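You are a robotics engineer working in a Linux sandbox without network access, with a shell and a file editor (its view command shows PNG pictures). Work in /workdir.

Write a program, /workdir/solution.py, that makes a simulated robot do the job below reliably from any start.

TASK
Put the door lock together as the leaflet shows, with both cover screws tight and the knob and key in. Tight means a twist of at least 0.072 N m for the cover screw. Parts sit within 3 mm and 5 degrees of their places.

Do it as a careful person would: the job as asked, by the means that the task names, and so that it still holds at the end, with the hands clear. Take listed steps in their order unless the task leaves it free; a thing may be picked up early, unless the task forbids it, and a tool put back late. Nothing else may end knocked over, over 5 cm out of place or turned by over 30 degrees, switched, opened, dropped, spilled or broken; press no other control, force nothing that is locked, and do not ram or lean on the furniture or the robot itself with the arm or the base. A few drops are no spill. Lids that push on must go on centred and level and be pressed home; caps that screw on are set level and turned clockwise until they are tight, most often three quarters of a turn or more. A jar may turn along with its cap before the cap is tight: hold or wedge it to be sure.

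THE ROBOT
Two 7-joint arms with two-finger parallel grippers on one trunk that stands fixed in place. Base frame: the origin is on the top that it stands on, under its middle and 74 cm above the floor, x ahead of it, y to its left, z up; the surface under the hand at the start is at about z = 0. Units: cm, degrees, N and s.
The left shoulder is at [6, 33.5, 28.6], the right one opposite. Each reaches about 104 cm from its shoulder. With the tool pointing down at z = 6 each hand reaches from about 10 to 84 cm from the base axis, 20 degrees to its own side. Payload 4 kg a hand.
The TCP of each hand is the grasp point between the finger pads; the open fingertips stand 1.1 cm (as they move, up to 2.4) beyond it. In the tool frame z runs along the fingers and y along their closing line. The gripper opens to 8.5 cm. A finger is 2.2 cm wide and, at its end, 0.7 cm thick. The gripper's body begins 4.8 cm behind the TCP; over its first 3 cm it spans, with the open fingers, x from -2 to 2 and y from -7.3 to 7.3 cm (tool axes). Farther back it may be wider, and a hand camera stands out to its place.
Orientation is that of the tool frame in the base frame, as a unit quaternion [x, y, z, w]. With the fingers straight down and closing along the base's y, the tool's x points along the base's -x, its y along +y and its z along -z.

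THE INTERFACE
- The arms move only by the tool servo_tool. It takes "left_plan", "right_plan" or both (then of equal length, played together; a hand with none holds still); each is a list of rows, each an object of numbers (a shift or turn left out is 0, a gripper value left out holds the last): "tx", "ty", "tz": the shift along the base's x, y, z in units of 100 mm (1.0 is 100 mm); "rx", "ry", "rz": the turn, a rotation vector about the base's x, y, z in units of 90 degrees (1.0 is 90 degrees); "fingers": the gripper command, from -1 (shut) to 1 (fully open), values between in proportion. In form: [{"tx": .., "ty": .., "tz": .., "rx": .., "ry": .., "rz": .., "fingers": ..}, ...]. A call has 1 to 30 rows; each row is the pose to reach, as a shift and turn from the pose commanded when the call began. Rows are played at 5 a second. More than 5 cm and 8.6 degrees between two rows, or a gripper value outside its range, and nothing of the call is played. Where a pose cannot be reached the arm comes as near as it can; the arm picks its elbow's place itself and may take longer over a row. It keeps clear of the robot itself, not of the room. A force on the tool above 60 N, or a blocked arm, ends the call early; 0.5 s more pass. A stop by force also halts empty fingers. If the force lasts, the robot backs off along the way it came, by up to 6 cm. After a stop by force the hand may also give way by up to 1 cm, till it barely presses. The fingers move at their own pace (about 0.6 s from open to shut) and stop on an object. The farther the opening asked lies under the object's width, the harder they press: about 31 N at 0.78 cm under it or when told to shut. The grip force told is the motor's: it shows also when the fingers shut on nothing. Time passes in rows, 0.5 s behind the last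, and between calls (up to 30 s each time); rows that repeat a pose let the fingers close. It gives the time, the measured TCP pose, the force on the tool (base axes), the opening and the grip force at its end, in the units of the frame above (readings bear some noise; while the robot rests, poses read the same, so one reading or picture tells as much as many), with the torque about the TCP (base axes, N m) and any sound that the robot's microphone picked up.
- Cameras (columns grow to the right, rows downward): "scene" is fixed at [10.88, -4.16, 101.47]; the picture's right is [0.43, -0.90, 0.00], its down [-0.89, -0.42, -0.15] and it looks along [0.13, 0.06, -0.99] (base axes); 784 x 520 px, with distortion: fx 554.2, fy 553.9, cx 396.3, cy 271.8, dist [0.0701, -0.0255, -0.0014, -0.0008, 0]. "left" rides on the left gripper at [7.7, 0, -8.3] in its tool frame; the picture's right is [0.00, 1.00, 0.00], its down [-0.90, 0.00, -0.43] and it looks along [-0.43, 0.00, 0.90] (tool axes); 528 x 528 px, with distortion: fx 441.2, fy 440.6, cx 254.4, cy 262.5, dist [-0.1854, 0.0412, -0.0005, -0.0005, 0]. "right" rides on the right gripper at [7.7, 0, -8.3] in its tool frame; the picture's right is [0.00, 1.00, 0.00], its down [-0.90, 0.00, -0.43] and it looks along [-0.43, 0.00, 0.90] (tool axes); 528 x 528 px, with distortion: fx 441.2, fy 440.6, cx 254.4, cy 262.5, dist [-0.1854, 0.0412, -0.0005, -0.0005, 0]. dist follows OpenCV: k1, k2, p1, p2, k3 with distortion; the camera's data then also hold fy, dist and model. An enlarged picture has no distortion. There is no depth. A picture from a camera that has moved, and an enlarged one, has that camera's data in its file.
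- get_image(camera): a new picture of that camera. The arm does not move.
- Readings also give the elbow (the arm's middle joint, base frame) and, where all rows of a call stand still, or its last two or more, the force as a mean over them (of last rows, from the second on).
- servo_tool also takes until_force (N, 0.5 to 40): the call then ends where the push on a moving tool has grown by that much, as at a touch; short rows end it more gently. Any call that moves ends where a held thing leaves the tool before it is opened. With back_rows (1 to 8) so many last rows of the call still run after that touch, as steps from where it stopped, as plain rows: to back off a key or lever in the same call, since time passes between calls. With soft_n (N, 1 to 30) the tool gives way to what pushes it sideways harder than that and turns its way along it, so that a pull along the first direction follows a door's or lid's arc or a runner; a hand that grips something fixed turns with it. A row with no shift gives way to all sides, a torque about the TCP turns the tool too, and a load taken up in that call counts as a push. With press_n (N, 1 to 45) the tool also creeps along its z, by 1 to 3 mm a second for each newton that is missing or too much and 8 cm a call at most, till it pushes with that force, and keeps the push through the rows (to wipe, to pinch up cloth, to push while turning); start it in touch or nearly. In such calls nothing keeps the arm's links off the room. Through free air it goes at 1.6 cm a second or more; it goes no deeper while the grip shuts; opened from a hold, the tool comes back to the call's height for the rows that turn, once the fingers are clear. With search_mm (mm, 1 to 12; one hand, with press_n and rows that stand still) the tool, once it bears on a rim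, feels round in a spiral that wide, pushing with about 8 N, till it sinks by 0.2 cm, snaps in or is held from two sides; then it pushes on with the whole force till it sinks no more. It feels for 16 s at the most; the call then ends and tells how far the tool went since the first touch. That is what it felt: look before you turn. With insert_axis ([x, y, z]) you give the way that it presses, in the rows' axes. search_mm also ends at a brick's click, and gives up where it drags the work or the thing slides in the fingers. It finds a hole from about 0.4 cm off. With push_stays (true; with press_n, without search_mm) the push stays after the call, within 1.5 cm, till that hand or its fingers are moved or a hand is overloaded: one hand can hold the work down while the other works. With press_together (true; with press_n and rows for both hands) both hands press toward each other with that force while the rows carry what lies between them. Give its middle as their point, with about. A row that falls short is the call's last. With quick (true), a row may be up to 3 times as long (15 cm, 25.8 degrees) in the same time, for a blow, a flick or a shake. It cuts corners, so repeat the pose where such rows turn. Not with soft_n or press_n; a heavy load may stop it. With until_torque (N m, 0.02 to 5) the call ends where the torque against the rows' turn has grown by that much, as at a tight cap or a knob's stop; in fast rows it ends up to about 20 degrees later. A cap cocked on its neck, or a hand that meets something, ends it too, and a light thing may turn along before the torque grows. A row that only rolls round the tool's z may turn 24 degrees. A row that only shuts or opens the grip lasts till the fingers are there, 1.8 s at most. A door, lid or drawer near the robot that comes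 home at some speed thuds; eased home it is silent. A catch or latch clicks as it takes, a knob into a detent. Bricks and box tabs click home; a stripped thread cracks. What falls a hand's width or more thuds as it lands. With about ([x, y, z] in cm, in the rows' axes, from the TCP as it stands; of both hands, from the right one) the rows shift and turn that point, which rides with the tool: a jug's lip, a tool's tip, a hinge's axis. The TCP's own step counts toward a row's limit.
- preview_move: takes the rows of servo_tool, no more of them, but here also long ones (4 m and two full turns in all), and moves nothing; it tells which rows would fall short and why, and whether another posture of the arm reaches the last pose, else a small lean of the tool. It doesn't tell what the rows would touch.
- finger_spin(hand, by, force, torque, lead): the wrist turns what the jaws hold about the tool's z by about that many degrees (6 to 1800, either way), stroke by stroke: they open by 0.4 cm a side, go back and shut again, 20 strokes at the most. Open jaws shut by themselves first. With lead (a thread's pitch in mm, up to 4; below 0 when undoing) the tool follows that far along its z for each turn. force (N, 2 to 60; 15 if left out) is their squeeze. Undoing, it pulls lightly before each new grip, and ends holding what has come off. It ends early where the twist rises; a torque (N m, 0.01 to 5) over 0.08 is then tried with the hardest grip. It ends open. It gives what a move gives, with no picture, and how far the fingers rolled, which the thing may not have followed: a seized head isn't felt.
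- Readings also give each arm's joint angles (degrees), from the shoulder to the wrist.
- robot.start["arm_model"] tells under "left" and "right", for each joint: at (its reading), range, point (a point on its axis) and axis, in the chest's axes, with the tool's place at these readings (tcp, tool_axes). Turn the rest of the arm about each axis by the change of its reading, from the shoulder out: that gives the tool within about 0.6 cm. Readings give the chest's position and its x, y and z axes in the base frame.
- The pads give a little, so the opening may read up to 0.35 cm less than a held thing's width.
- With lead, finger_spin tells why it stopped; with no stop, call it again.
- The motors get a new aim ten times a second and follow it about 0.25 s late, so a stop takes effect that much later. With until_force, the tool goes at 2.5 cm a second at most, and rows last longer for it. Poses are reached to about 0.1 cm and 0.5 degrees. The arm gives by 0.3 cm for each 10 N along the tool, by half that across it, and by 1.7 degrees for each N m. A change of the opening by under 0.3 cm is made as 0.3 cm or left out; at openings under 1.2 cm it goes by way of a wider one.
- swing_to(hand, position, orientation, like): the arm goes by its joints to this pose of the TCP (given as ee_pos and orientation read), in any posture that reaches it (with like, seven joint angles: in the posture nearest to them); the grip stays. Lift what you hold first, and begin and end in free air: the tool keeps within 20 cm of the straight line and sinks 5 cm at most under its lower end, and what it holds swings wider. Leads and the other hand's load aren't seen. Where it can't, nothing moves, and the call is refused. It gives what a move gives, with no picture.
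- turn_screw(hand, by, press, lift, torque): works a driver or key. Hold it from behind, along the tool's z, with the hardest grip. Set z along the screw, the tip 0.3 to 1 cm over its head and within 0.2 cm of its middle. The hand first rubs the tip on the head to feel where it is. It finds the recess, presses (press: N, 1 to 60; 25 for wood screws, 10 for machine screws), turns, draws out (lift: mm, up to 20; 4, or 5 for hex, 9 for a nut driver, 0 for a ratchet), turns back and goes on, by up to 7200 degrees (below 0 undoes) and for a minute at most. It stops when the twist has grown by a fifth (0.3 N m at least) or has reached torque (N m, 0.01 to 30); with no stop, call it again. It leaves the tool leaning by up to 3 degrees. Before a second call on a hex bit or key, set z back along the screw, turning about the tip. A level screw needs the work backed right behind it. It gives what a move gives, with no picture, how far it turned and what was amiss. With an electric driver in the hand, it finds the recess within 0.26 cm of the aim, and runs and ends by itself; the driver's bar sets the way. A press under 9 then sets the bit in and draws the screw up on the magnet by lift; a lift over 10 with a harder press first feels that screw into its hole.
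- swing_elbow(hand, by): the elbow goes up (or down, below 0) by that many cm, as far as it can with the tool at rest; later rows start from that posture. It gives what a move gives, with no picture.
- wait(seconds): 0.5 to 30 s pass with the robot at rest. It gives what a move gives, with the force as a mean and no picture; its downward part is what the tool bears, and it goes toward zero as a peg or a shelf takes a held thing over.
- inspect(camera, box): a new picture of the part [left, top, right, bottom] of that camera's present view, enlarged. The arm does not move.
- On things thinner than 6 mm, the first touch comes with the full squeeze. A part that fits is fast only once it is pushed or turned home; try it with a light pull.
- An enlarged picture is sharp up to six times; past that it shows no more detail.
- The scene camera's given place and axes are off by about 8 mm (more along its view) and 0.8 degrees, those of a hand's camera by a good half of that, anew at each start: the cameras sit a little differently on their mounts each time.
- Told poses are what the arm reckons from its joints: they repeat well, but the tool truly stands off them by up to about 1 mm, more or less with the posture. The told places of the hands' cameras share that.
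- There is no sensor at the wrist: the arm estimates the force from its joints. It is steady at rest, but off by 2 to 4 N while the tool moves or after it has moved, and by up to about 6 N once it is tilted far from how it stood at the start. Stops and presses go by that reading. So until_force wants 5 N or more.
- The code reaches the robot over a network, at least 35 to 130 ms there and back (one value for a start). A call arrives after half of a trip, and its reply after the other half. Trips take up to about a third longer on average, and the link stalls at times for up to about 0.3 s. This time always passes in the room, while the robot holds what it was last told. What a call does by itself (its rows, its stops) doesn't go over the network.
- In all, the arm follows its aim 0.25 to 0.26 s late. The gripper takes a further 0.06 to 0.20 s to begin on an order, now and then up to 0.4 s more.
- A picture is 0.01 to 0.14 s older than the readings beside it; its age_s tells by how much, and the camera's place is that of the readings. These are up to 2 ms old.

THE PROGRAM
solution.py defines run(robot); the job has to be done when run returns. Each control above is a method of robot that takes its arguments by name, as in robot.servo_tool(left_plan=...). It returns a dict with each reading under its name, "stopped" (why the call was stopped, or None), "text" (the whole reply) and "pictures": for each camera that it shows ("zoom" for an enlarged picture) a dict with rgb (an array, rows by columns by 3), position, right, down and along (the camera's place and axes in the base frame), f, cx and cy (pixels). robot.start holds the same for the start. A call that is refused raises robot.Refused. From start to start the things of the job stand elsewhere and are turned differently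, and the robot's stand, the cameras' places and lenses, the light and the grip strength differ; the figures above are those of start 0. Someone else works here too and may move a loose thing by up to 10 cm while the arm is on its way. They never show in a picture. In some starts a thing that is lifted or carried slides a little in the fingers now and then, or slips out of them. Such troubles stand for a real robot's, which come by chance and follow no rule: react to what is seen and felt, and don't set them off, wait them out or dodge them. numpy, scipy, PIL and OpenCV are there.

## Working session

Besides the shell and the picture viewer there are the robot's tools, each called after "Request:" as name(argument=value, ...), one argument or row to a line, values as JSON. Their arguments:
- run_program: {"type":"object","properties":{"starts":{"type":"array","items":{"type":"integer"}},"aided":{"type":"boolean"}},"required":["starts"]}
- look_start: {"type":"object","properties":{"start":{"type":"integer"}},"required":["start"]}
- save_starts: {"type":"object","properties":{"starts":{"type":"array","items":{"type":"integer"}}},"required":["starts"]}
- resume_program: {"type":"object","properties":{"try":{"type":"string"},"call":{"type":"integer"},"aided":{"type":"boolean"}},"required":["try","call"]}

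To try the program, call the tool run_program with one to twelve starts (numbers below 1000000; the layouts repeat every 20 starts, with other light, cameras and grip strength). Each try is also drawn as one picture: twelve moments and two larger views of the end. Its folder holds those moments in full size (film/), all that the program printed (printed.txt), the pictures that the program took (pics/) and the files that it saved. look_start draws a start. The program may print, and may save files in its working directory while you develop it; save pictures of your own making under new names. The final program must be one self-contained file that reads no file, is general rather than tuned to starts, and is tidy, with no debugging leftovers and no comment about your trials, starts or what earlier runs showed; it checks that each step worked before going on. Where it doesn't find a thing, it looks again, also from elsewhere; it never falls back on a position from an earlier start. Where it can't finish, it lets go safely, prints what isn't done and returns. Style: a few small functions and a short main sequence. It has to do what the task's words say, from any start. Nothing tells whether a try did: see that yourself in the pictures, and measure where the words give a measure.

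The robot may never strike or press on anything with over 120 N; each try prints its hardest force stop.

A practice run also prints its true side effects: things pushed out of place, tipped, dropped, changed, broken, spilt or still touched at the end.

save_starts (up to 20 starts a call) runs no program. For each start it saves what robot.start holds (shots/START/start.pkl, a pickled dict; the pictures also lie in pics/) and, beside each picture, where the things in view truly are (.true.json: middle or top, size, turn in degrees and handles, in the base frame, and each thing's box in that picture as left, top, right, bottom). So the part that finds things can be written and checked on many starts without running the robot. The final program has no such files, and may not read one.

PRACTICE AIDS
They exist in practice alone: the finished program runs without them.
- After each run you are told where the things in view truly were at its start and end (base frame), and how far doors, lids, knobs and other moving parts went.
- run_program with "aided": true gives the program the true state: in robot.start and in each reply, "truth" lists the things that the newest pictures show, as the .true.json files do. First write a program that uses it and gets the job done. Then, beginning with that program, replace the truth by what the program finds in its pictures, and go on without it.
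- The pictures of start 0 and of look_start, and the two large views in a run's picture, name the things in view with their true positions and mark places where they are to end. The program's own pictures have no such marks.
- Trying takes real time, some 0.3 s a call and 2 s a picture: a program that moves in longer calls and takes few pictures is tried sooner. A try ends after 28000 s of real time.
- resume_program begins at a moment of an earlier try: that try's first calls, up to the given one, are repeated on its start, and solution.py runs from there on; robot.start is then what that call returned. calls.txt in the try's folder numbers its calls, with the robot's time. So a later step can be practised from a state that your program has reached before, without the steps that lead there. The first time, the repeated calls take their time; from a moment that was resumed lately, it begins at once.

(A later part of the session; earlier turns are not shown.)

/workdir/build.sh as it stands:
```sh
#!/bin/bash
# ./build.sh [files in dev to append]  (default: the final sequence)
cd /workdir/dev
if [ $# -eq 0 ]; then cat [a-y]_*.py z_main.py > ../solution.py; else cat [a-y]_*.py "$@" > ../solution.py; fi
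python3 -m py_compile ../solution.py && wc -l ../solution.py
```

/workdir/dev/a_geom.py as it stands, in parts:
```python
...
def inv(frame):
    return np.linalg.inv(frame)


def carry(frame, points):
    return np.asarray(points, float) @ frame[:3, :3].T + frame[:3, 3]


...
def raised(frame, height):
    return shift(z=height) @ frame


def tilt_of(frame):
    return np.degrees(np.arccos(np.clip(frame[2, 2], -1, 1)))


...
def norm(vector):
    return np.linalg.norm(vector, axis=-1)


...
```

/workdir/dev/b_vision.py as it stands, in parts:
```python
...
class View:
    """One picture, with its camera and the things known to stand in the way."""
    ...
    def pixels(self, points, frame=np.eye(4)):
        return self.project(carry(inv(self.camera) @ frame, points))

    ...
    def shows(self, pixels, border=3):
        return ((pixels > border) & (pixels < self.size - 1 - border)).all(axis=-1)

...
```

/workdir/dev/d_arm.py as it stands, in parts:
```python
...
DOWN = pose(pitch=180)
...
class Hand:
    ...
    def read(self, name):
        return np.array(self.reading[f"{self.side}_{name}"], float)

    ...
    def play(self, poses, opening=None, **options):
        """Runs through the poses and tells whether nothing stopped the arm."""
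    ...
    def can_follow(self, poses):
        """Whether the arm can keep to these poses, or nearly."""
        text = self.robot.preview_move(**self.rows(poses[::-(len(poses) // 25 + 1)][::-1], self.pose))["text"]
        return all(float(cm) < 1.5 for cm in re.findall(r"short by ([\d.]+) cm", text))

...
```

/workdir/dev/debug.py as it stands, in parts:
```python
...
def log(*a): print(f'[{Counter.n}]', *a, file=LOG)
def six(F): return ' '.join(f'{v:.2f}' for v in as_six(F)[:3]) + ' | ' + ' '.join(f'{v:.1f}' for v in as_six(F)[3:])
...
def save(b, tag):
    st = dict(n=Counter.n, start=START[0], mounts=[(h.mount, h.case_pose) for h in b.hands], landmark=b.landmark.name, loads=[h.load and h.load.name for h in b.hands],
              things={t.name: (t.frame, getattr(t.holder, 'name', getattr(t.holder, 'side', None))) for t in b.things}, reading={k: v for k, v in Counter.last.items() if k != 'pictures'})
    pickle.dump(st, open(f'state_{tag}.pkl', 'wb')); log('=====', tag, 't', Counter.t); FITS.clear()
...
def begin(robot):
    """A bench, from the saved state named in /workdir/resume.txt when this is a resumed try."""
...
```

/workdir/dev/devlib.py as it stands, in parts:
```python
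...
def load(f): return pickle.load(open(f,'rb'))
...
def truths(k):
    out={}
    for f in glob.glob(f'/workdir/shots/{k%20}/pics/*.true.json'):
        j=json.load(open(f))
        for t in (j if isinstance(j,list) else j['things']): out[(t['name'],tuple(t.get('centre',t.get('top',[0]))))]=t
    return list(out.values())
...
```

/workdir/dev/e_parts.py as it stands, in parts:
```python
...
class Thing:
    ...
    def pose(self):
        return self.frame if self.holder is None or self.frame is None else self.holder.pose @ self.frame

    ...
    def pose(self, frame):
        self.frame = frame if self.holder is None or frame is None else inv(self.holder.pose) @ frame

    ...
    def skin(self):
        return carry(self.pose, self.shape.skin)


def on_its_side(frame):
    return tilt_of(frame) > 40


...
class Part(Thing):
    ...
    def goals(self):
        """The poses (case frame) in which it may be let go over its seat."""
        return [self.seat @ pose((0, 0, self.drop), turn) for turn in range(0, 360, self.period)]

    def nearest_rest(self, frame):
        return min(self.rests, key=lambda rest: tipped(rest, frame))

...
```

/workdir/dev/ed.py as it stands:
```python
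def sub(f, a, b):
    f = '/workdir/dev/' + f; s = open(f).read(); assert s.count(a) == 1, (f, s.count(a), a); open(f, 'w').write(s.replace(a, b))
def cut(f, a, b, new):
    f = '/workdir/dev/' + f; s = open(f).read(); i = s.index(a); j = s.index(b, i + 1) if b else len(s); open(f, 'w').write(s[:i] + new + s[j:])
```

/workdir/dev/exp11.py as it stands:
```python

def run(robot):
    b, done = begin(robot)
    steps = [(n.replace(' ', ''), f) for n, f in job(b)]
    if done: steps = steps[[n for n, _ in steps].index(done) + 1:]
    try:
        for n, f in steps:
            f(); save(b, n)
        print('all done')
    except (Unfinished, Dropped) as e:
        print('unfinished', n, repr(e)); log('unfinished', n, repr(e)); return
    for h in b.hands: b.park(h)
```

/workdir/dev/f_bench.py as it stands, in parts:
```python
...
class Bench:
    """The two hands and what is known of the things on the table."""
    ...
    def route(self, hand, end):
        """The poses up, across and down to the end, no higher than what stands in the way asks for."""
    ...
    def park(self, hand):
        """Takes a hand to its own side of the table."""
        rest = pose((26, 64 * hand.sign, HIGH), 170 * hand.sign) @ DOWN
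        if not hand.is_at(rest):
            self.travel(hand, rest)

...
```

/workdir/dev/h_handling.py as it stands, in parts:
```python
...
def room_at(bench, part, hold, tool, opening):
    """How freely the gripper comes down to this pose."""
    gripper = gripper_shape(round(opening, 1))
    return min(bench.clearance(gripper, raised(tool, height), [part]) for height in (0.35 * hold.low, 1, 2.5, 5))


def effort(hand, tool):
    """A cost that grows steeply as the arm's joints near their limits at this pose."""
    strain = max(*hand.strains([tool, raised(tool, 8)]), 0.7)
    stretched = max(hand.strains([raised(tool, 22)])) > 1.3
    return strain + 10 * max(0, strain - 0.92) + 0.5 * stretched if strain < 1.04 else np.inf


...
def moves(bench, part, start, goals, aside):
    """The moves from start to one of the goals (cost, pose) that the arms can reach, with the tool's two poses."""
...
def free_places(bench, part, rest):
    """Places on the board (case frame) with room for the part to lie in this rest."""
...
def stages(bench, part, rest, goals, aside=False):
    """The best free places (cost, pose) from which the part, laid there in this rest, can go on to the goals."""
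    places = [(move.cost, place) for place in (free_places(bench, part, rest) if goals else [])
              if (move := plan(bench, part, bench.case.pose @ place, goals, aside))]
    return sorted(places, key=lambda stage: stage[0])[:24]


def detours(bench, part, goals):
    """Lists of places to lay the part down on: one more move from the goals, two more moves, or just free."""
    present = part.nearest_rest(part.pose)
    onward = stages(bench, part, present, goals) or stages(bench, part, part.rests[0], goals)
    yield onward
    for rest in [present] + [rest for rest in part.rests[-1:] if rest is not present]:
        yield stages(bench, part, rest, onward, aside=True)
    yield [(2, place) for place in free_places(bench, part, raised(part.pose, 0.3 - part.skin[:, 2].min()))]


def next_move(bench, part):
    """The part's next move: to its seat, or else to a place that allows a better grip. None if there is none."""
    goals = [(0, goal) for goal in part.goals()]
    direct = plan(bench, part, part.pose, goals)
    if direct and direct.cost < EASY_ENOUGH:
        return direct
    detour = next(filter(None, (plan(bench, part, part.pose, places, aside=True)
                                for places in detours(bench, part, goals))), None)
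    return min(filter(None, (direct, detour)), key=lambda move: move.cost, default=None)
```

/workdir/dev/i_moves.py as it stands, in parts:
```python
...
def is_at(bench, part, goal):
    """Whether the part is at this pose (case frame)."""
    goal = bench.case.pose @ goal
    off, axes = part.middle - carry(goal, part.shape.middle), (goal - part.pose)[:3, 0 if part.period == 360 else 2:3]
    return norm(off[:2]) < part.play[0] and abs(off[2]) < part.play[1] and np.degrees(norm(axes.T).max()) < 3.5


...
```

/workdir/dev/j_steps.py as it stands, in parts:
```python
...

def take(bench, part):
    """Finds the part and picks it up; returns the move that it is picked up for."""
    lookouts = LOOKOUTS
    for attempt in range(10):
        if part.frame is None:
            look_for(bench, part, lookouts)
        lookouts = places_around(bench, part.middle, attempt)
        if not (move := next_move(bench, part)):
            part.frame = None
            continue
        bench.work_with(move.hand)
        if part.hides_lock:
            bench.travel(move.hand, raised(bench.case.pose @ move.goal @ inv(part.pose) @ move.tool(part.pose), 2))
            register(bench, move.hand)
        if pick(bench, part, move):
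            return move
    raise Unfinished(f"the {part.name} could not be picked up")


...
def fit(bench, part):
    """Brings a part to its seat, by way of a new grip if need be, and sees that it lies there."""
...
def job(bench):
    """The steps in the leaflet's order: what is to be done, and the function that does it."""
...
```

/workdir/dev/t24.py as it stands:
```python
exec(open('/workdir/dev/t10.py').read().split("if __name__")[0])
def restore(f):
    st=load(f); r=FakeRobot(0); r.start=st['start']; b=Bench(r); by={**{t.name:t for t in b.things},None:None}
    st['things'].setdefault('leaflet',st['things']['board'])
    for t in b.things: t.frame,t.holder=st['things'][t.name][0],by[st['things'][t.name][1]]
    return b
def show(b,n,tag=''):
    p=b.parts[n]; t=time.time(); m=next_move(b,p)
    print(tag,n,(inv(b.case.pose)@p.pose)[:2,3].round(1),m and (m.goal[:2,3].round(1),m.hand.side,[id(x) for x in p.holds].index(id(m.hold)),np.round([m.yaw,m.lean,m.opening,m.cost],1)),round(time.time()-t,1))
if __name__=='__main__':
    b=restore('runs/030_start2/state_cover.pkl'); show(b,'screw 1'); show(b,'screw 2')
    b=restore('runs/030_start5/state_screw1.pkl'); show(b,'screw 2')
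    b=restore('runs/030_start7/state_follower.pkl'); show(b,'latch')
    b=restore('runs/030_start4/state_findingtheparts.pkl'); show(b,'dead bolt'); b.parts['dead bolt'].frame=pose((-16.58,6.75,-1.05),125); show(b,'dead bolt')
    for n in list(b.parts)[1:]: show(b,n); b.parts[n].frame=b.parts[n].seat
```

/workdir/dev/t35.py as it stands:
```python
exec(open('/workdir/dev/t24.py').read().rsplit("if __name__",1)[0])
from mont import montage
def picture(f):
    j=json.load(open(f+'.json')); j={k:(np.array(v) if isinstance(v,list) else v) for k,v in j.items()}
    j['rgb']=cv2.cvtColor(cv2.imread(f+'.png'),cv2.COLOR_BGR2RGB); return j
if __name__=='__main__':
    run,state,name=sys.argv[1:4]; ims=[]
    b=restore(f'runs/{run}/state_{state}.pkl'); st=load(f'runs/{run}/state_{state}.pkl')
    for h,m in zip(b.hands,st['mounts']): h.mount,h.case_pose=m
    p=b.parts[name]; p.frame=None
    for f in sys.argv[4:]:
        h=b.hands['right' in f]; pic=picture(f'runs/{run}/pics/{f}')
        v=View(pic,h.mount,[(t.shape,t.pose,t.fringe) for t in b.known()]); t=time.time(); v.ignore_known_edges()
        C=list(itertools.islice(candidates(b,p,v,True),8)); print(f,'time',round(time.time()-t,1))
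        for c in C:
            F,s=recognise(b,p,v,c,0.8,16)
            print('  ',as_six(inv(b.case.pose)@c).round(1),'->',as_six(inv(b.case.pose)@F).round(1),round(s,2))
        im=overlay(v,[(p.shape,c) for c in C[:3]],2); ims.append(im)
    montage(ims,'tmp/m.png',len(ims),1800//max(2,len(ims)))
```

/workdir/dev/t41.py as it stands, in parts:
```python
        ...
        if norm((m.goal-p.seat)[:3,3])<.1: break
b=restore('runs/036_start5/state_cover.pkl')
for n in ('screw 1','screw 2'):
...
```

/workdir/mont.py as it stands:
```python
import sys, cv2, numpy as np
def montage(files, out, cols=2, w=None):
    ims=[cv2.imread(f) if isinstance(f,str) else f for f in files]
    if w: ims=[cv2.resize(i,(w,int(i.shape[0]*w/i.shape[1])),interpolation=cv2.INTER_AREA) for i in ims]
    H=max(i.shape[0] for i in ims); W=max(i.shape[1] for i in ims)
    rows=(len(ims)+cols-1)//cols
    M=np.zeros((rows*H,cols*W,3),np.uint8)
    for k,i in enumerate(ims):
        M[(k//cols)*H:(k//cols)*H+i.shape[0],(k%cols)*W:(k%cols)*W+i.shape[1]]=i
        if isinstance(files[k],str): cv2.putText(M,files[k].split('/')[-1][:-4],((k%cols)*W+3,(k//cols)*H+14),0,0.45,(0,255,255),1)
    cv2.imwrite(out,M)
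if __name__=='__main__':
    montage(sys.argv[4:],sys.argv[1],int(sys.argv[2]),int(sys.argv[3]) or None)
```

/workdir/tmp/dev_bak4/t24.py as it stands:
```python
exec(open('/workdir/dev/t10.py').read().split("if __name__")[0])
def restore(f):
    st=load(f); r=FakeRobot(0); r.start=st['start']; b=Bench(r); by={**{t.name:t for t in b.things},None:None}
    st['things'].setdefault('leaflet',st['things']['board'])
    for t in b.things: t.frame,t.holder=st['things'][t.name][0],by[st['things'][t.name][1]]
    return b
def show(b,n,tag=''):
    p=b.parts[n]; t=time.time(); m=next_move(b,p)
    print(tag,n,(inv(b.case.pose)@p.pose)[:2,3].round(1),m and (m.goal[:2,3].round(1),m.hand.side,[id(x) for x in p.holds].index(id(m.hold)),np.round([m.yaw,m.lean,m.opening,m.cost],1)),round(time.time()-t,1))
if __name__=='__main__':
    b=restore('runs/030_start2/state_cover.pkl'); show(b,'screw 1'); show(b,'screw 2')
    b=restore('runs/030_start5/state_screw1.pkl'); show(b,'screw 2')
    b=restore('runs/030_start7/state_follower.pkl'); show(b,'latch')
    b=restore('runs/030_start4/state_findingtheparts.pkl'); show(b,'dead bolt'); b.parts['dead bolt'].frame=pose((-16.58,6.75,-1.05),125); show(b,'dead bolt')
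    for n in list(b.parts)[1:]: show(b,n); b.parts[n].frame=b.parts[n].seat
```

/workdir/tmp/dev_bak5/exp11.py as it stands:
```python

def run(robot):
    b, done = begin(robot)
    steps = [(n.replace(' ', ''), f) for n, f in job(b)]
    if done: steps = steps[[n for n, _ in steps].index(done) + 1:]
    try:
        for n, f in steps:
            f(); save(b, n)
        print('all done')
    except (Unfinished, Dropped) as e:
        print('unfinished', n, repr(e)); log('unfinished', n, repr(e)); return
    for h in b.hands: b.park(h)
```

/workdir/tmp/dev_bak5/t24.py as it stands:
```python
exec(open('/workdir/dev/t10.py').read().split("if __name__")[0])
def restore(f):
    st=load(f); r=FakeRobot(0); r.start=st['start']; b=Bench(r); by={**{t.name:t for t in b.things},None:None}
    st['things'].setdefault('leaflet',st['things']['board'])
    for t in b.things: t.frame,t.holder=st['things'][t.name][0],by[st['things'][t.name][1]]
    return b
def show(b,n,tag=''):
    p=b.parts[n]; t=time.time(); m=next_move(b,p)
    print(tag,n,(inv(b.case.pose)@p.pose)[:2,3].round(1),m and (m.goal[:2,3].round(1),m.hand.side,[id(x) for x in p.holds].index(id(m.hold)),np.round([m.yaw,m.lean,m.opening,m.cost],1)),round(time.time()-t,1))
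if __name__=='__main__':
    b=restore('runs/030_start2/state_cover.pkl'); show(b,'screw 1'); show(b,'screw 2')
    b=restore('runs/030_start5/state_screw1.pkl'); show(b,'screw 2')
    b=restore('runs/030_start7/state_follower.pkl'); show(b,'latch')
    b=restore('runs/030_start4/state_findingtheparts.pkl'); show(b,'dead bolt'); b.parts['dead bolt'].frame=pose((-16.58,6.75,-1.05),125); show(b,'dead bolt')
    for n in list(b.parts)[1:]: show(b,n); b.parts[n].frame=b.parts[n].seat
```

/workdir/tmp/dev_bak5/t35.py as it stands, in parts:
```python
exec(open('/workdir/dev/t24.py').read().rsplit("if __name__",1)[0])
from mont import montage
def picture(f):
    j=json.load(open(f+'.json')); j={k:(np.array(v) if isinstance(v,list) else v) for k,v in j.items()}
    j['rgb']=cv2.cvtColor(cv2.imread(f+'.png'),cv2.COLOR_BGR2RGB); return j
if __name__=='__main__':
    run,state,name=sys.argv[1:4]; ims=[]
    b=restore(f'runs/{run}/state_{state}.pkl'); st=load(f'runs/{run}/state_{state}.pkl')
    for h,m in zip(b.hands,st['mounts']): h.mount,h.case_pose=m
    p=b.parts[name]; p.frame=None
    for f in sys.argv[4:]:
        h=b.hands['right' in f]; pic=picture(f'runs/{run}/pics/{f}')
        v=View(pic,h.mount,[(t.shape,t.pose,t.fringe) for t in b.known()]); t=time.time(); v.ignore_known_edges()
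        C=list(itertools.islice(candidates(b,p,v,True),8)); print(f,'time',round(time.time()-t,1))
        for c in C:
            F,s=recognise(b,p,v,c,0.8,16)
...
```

```bash
cd /workdir && cat > /tmp/t.py <<'EOF'
exec(open('/workdir/dev/t35.py').read().rsplit("if __name__",1)[0])
for k in range(20):
    T=truths(k); key=[t for t in T if t['name']=='door key'][0]['centre']; c=np.array([key[0]-13.7,key[1]-4,0])
    print(k,[((np.array(t['centre'])-c).round(1).tolist(),t.get('tilt')) for t in T if 'knob' in t['name']][:1],[(np.array(t['centre'])-c)[:2].round().tolist() for t in T if t['name']=='cover screw'][:2])
st=load('runs/036_start5/state_findingtheparts.pkl'); b=restore('runs/036_start5/state_findingtheparts.pkl'); ims=[]
for f in sorted(glob.glob('runs/036_start5/pics/0[0-4]*_*t.png')):
    if '000' in f: continue
    v=View(picture(f[:-4]),st['mounts']['right' in f][0]); P=carry(b.case.pose,[(13.5,-4.5,3.5)]); px=v.pixels(P)[0]
    if v.shows(px,40):
        x,y=px.astype(int); ims.append(cv2.resize(cv2.cvtColor(v.rgb[y-40:y+40,x-40:x+40],cv2.COLOR_RGB2BGR),(400,400),interpolation=cv2.INTER_CUBIC))
cv2.imwrite('tmp/m.png',np.hstack(ims[:4]))
EOF
python3 /tmp/t.py
```

```text
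0 [([13.5, -4.5, 5.1], 0)] [[7.0, -9.0], [12.0, -15.0]]
1 [([13.5, -4.5, 5.1], 0)] [[15.0, -14.0], [6.0, 12.0]]
2 [([2.8, 15.6, 4.8], 0)] [[17.0, -10.0], [14.0, -10.0]]
3 [([10.8, -8.4, 4.8], 0)] [[8.0, -14.0], [16.0, -12.0]]
4 [([13.5, -4.5, 5.1], 0)] [[7.0, -26.0], [16.0, -9.0]]
5 [([15.0, -12.3, 4.8], 0)] [[15.0, -17.0], [5.0, -23.0]]
6 [([11.5, -9.1, 4.8], 0)] [[14.0, -16.0], [18.0, 6.0]]
7 [([12.9, -14.7, 4.8], 0)] [[12.0, 8.0], [16.0, -0.0]]
8 [([12.6, 13.5, 4.8], 0)] [[9.0, -10.0], [3.0, -24.0]]
9 [([15.3, -10.3, 4.8], 0)] [[9.0, -0.0], [4.0, -22.0]]
10 [([11.0, -15.1, 4.8], 0)] [[6.0, -21.0], [7.0, -26.0]]
11 [([13.5, -4.5, 5.1], 0)] [[18.0, -10.0], [1.0, 12.0]]
12 [([12.4, -11.2, 4.8], 0)] [[9.0, 13.0]]
13 [([11.9, -8.8, 4.8], 0)] [[7.0, -24.0], [15.0, -18.0]]
14 [([12.7, -9.3, 4.8], 0)] [[18.0, 2.0], [19.0, 12.0]]
15 [([15.5, -13.2, 4.8], 0)] [[2.0, -17.0], [3.0, 13.0]]
16 [([15.4, -14.1, 4.8], 0)] [[10.0, 7.0], [4.0, -26.0]]
17 [([15.5, -9.8, 4.8], 0)] [[3.0, -27.0], [8.0, -8.0]]
18 [([13.1, 12.1, 4.8], 0)] [[10.0, 5.0], [8.0, -8.0]]
19 [([11.5, -12.8, 4.8], 0)] [[18.0, -2.0], [3.0, 12.0]]
```

View /workdir/tmp/m.png

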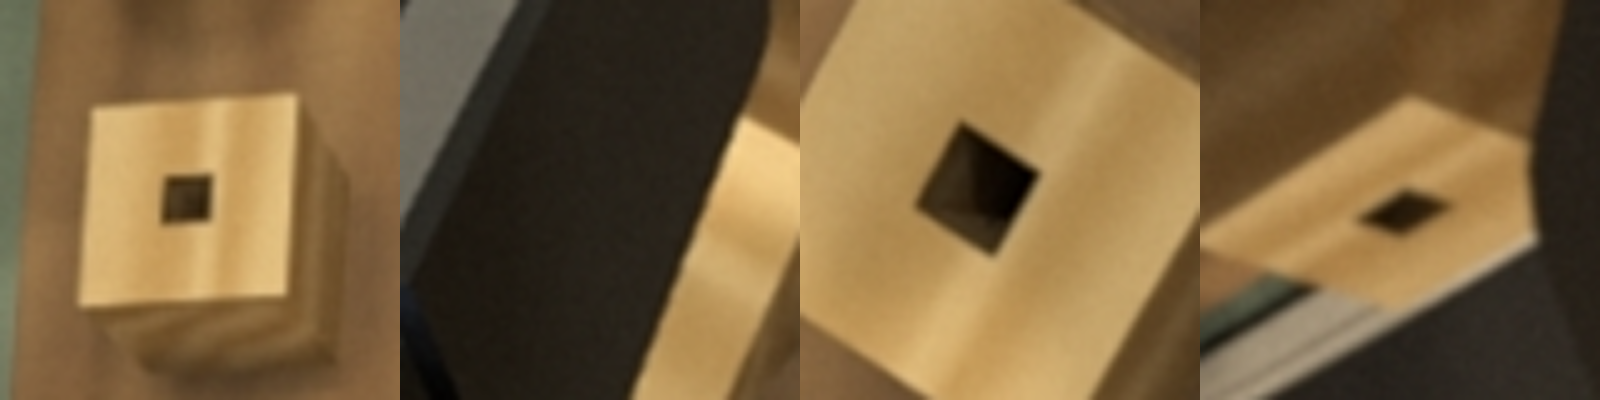

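```bash
cd /workdir && cat > /tmp/e5.py <<'EOF'
exec(open('/workdir/dev/ed.py').read())
sub('j_steps.py','''def take(bench, part):''','''def clear_around(bench, part):
    """Puts the knob in its holder if it stands close to the part, and tells whether it did."""
    knob = bench.parts["knob"]
    if (part is knob or knob.frame is None or norm(knob.middle - part.middle) > 12
            or is_at(bench, knob, knob.home) or is_at(bench, knob, knob.seat)):
        return False
    seat, knob.seat = knob.seat, knob.home
    fit(bench, knob)
    knob.seat = seat
    return True


def take(bench, part):''')
sub('j_steps.py','''        if not (move := next_move(bench, part)):
            part.frame = None
            continue
''','''        move = next_move(bench, part)
        if (not move or attempt > 2) and clear_around(bench, part):
            continue
        if not move:
            part.frame = None
            continue
''')
EOF
python3 /tmp/e5.py; ./build.sh debug.py exp11.py; sed -i "s/^b=restore('runs\/036_start5\/state_cover.pkl')/b=restore('runs\/036_start5\/state_cover.pkl'); k=b.parts['knob']; s=k.seat; k.seat=k.home; show(b,'knob'); k.seat=s; k.frame=k.home/" dev/t41.py; python3 dev/t41.py 2>&1 | cut -c1-150
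```

```text
1880 ../solution.py
flip seat
   right 5 [-90.    0.    4.2   3.4] goal [ -9.  17.   2. 166.  69.  -0.] room 0.20 0.43 tip in part [[-0.0, 10.0, 0.9], [0.0, 7.8, 0.9]] 7
   right 3 [135.1   0.    4.2   3.3] goal [ -9.  17.   2. 166.  69.  -0.] room 0.54 0.54 tip in part [[0.0, 7.9, 1.4], [0.0, 5.7, 1.4]] 8
   right 3 [135.1   0.    4.2   3.3] goal [ -9.  17.   2. 166.  69.  -0.] room 0.54 0.54 tip in part [[0.0, 7.9, 1.4], [0.0, 5.7, 1.4]] 8
   right 3 [135.2   0.    4.2   3.3] goal [ -9.  17.   2. 166.  69.  -0.] room 0.54 0.54 tip in part [[-0.0, 7.9, 1.4], [0.0, 5.7, 1.4]] 8
   right 3 [135.2   0.    4.2   3.3] goal [ -9.  17.   2. 166.  69.  -0.] room 0.54 0.54 tip in part [[0.0, 7.9, 1.4], [0.0, 5.7, 1.4]] 8
flip board
   right 3 [300.   50.    3.5   6.7] goal [ -5.  23.   9. -69. -69.  69.] room 0.08 0.76 tip in part [[-0.0, 8.4, -0.2], [-0.0, 7.0, 1.4]] 7
   right 6 [180.   63.    4.2   3.1] goal [-3. 11.  0.  0.  0. 45.] room 0.47 0.32 tip in part [[0.0, 6.0, 0.3], [0.0, 8.0, 1.3]] 3
   left 0 [135.  -20.    4.2   1.2] goal [-2.  0.  0.  0.  0.  0.] room 0.80 0.20 tip in part [[-0.0, 8.6, 0.8], [0.0, 10.6, 1.6]] 0
side
   right 3 [10.  57.   4.2  5.3] goal [ -5.  23.   9. -69. -69.  69.] room 0.69 0.80 tip in part [[-1.2, 8.4, 0.8], [0.6, 7.2, 0.8]] 61
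   right 6 [180.   63.    4.2   3.1] goal [-3. 11.  0.  0.  0. 45.] room 0.47 0.32 tip in part [[0.0, 6.0, 0.3], [0.0, 8.0, 1.3]] 3
   left 0 [135.  -20.    4.2   1.2] goal [-2.  0.  0.  0.  0.  0.] room 0.80 0.20 tip in part [[-0.0, 8.6, 0.8], [0.0, 10.6, 1.6]] 0
side2 case
   right 4 [280.   10.    4.2   3.6] goal [-10.  16.   2. -94. -49. -94.] room 0.69 0.76 tip in part [[0.4, 11.1, 0.8], [0.0, 8.9, 0.8]] 54
   left 4 [145.1   0.    4.2   3.3] goal [-10.  16.   2. -94. -49. -94.] room 0.93 0.93 tip in part [[-0.0, 10.1, 0.8], [-0.0, 7.9, 0.8]] 59
   left 4 [145.1   0.    4.2   3.3] goal [-10.  16.   2. -94. -49. -94.] room 0.93 0.92 tip in part [[-0.0, 10.0, 0.8], [-0.0, 7.8, 0.8]] 57
   left 4 [145.2   0.    4.2   3.3] goal [-10.  16.   2. -94. -49. -94.] room 0.92 0.92 tip in part [[-0.0, 10.0, 0.8], [-0.0, 7.8, 0.8]] 60
   left 4 [145.2   0.    4.2   3.3] goal [-10.  16.   2. -94. -49. -94.] room 0.92 0.91 tip in part [[-0.0, 10.0, 0.8], [-0.0, 7.8, 0.8]] 59
 knob [ 15.2 -12.3] (array([13.5, -4.5]), 'left', 0, array([  8.2, -10. ,   6.4,   1.2])) 1.2
screw 1 left [164.   42.7   2.5   1.7] [ 0.  4.  2.  0.  0. 80.] room -0.02 0.11 [[-1.25, 0.0, 0.61], [0.44, -0.0, 2.02]]
screw 2 right [-105.3  -20.     2.1    4.4] [  3.  13.   0. -93.  39. 106.] room -0.02 0.03 [[0.4, -0.09, 1.72], [-0.1, 0.79, 3.68]]
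screw 2 right [135.1  42.7   2.5   1.7] [  -3.   -6.    2.   -0.   -0. -120.] room 0.03 0.09 [[-1.25, 0.0, 0.61], [0.44, -0.0, 2.02]]
 screw 1 [11.  18.2] (array([11.7, 22.3]), 'right', 0, array([168.1,   0. ,   2.5,   3.5])) 11.5
 screw 2 [ 16.3 -10.2] (array([11.7, 22.3]), 'right', 2, array([140.8,   0. ,   3.8,   3.7])) 13.4
```

```bash
cd /workdir && cat > /tmp/e6.py <<'EOF'
exec(open('/workdir/dev/ed.py').read())
cut('h_handling.py','def detours(','def next_move(','''def detours(bench, part, goals):
    """Lists of places to lay the part down on, each a move farther from the goals, and at last any free places.
    A flat part that is turned over is righted by way of its last rest."""
    present = part.nearest_rest(part.pose)
    places = stages(bench, part, present, goals) or stages(bench, part, part.rests[0], goals)
    yield places
    for rest in [part.rests[-1], present] if part.flat and on_its_side(present) else [present]:
        places = stages(bench, part, rest, places, aside=True)
        yield places
    yield [(2, place) for place in free_places(bench, part, raised(part.pose, 0.3 - part.skin[:, 2].min()))]


''')
EOF
python3 /tmp/e6.py; ./build.sh debug.py exp11.py; python3 dev/t41.py 2>&1 | cut -c1-100 | head -19; cat > /tmp/t.py <<'EOF'
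exec(open('/workdir/dev/t24.py').read().rsplit("if __name__",1)[0])
b=restore('runs/036_start5/state_cover.pkl'); p=b.parts['screw 1']
for F in (p.frame, pose((3,13,0),-140)@p.rests[0], pose((3,13,0),-100)@p.rests[0]):
    p.frame=F; best={}
    for m,t,s in sorted(moves(b,p,p.pose,[(0,g) for g in p.goals()],False),key=lambda o:o[0].cost):
        k=(m.hand.side,round(m.lean))
        if k not in best and tilt_of(s@DOWN)<50: best[k]=np.round([m.cost,effort(m.hand,t),effort(m.hand,s),room_at(b,p,m.hold,t,2.5),room_at(b,p,m.hold,s,1.35)],2).tolist()
    print(best)
EOF
python3 /tmp/t.py
```

```text
1882 ../solution.py
flip seat
   right 4 [270.    0.    4.2   7. ] goal [  -2.   23.    2. -127.  127.    0.] room 0.24 0.84 tip i
   right 3 [ 0.  50.   4.2  5.2] goal [ -5.  23.   9. -69. -69.  69.] room 0.24 0.76 tip in part [[-
   right 6 [180.   63.    4.2   3.1] goal [-3. 11.  0.  0.  0. 45.] room 0.47 0.32 tip in part [[0.0
   left 0 [135.  -20.    4.2   1.2] goal [-2.  0.  0.  0.  0.  0.] room 0.80 0.20 tip in part [[-0.0
flip board
   right 3 [300.   50.    3.5   6.7] goal [ -5.  23.   9. -69. -69.  69.] room 0.08 0.76 tip in part
   right 6 [180.   63.    4.2   3.1] goal [-3. 11.  0.  0.  0. 45.] room 0.47 0.32 tip in part [[0.0
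   left 0 [135.  -20.    4.2   1.2] goal [-2.  0.  0.  0.  0.  0.] room 0.80 0.20 tip in part [[-0.0
side
   right 3 [10.  57.   4.2  5.3] goal [ -5.  23.   9. -69. -69.  69.] room 0.69 0.80 tip in part [[-
   right 6 [180.   63.    4.2   3.1] goal [-3. 11.  0.  0.  0. 45.] room 0.47 0.32 tip in part [[0.0
   left 0 [135.  -20.    4.2   1.2] goal [-2.  0.  0.  0.  0.  0.] room 0.80 0.20 tip in part [[-0.0
side2 case
   right 4 [100.  -10.    4.2   7.8] goal [ -2.  15.   1.  69. -69.  69.] room 0.78 1.29 tip in part
   right 3 [ 0.  63.   3.5  6.1] goal [ -7.  14.   9. -69.  69. -69.] room 0.08 0.82 tip in part [[1
   right 6 [ 0.  57.   3.5  3.5] goal [-3. 11.  0.  0.  0. 45.] room 0.09 0.10 tip in part [[-0.0, 6
   left 0 [135.  -20.    4.2   1.2] goal [-2.  0.  0.  0.  0.  0.] room 0.80 0.20 tip in part [[-0.0
 knob [ 15.2 -12.3] (array([13.5, -4.5]), 'left', 0, array([  8.2, -10. ,   6.4,   1.2])) 1.3
{('left', 50): [1.65, 0.83, 0.7, -0.77, 0.07], ('left', 43): [1.65, 0.74, 0.7, 0.36, 0.46], ('left', 56): [1.78, 0.89, 0.7, -1.54, 0.09]}
{('left', 43): [2.64, 1.8, 0.88, -0.16, 0.09], ('left', 50): [2.83, 2.08, 0.7, -0.26, 0.07]}
{('left', 50): [2.64, 1.89, 0.7, 0.01, 0.07], ('left', 43): [2.68, 1.83, 0.88, 0.33, 0.1], ('left', 56): [2.72, 1.91, 0.7, -0.29, 0.09]}
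```

```bash
cd /workdir && grep -h "PLAN screw" runs/03[56]_start*/log.txt | grep -E "\[0\.  4\.5\]|\[-3\.  -5\.8\]" | sed 's/.*hold//' | awk '{gsub(/\[|\]/,""); print $3}' | sort | uniq -c; cat > dev/exp12.py <<'EOF'
import random
DROPS = {}
_old_bring = Bench.bring
def _bring(b, h, T):
    """dev only: the first carry of a chosen part ends with opened fingers"""
    share = DROPS.pop(h.load.name, None)
    if share is None or h.hold.rough: return _old_bring(b, h, T)
    if share < 1:
        if not h.can_follow(route := b.route(h, T)): return _old_bring(b, h, T)
        h.play(route[:max(2, int(share * len(route)))])
    else: _old_bring(b, h, T)
    log('LETTING FALL', h.load.name, six(inv(b.case.pose) @ h.load.pose))
    h.play([h.pose], h.opening + 1.2)
Bench.bring = _bring
def run(robot):
    b, done = begin(robot)
    rng = random.Random(int(abs(robot.start['left_ee_pos'][0]) * 1000) + int(open('/workdir/seed.txt').read()))
    for n in open('/workdir/drops.txt').read().strip().split(','):
        n, p = n.split(':')
        if rng.random() < float(p): DROPS[n] = 1 if rng.random() < .6 else rng.uniform(.3, .8)
    steps = [(n.replace(' ', ''), f) for n, f in job(b)]
    if done: steps = steps[[n for n, _ in steps].index(done) + 1:]
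    last = open('/workdir/last.txt').read().strip()
    try:
        for n, f in steps:
            f(); save(b, n)
            if n == last: break
        print('done')
    except (Unfinished, Dropped) as e:
        print('unfinished', n, repr(e)); log('unfinished', n, repr(e)); return
    for h in b.hands: b.park(h)
EOF
./build.sh debug.py exp11.py
```

```text
      1 42.4
      1 42.5
      3 42.6
      9 42.7
      2 42.8
      1 43.1
      1 43.2
      1 48.6
      4 49.7
      1 49.8
      3 49.9
1882 ../solution.py
```

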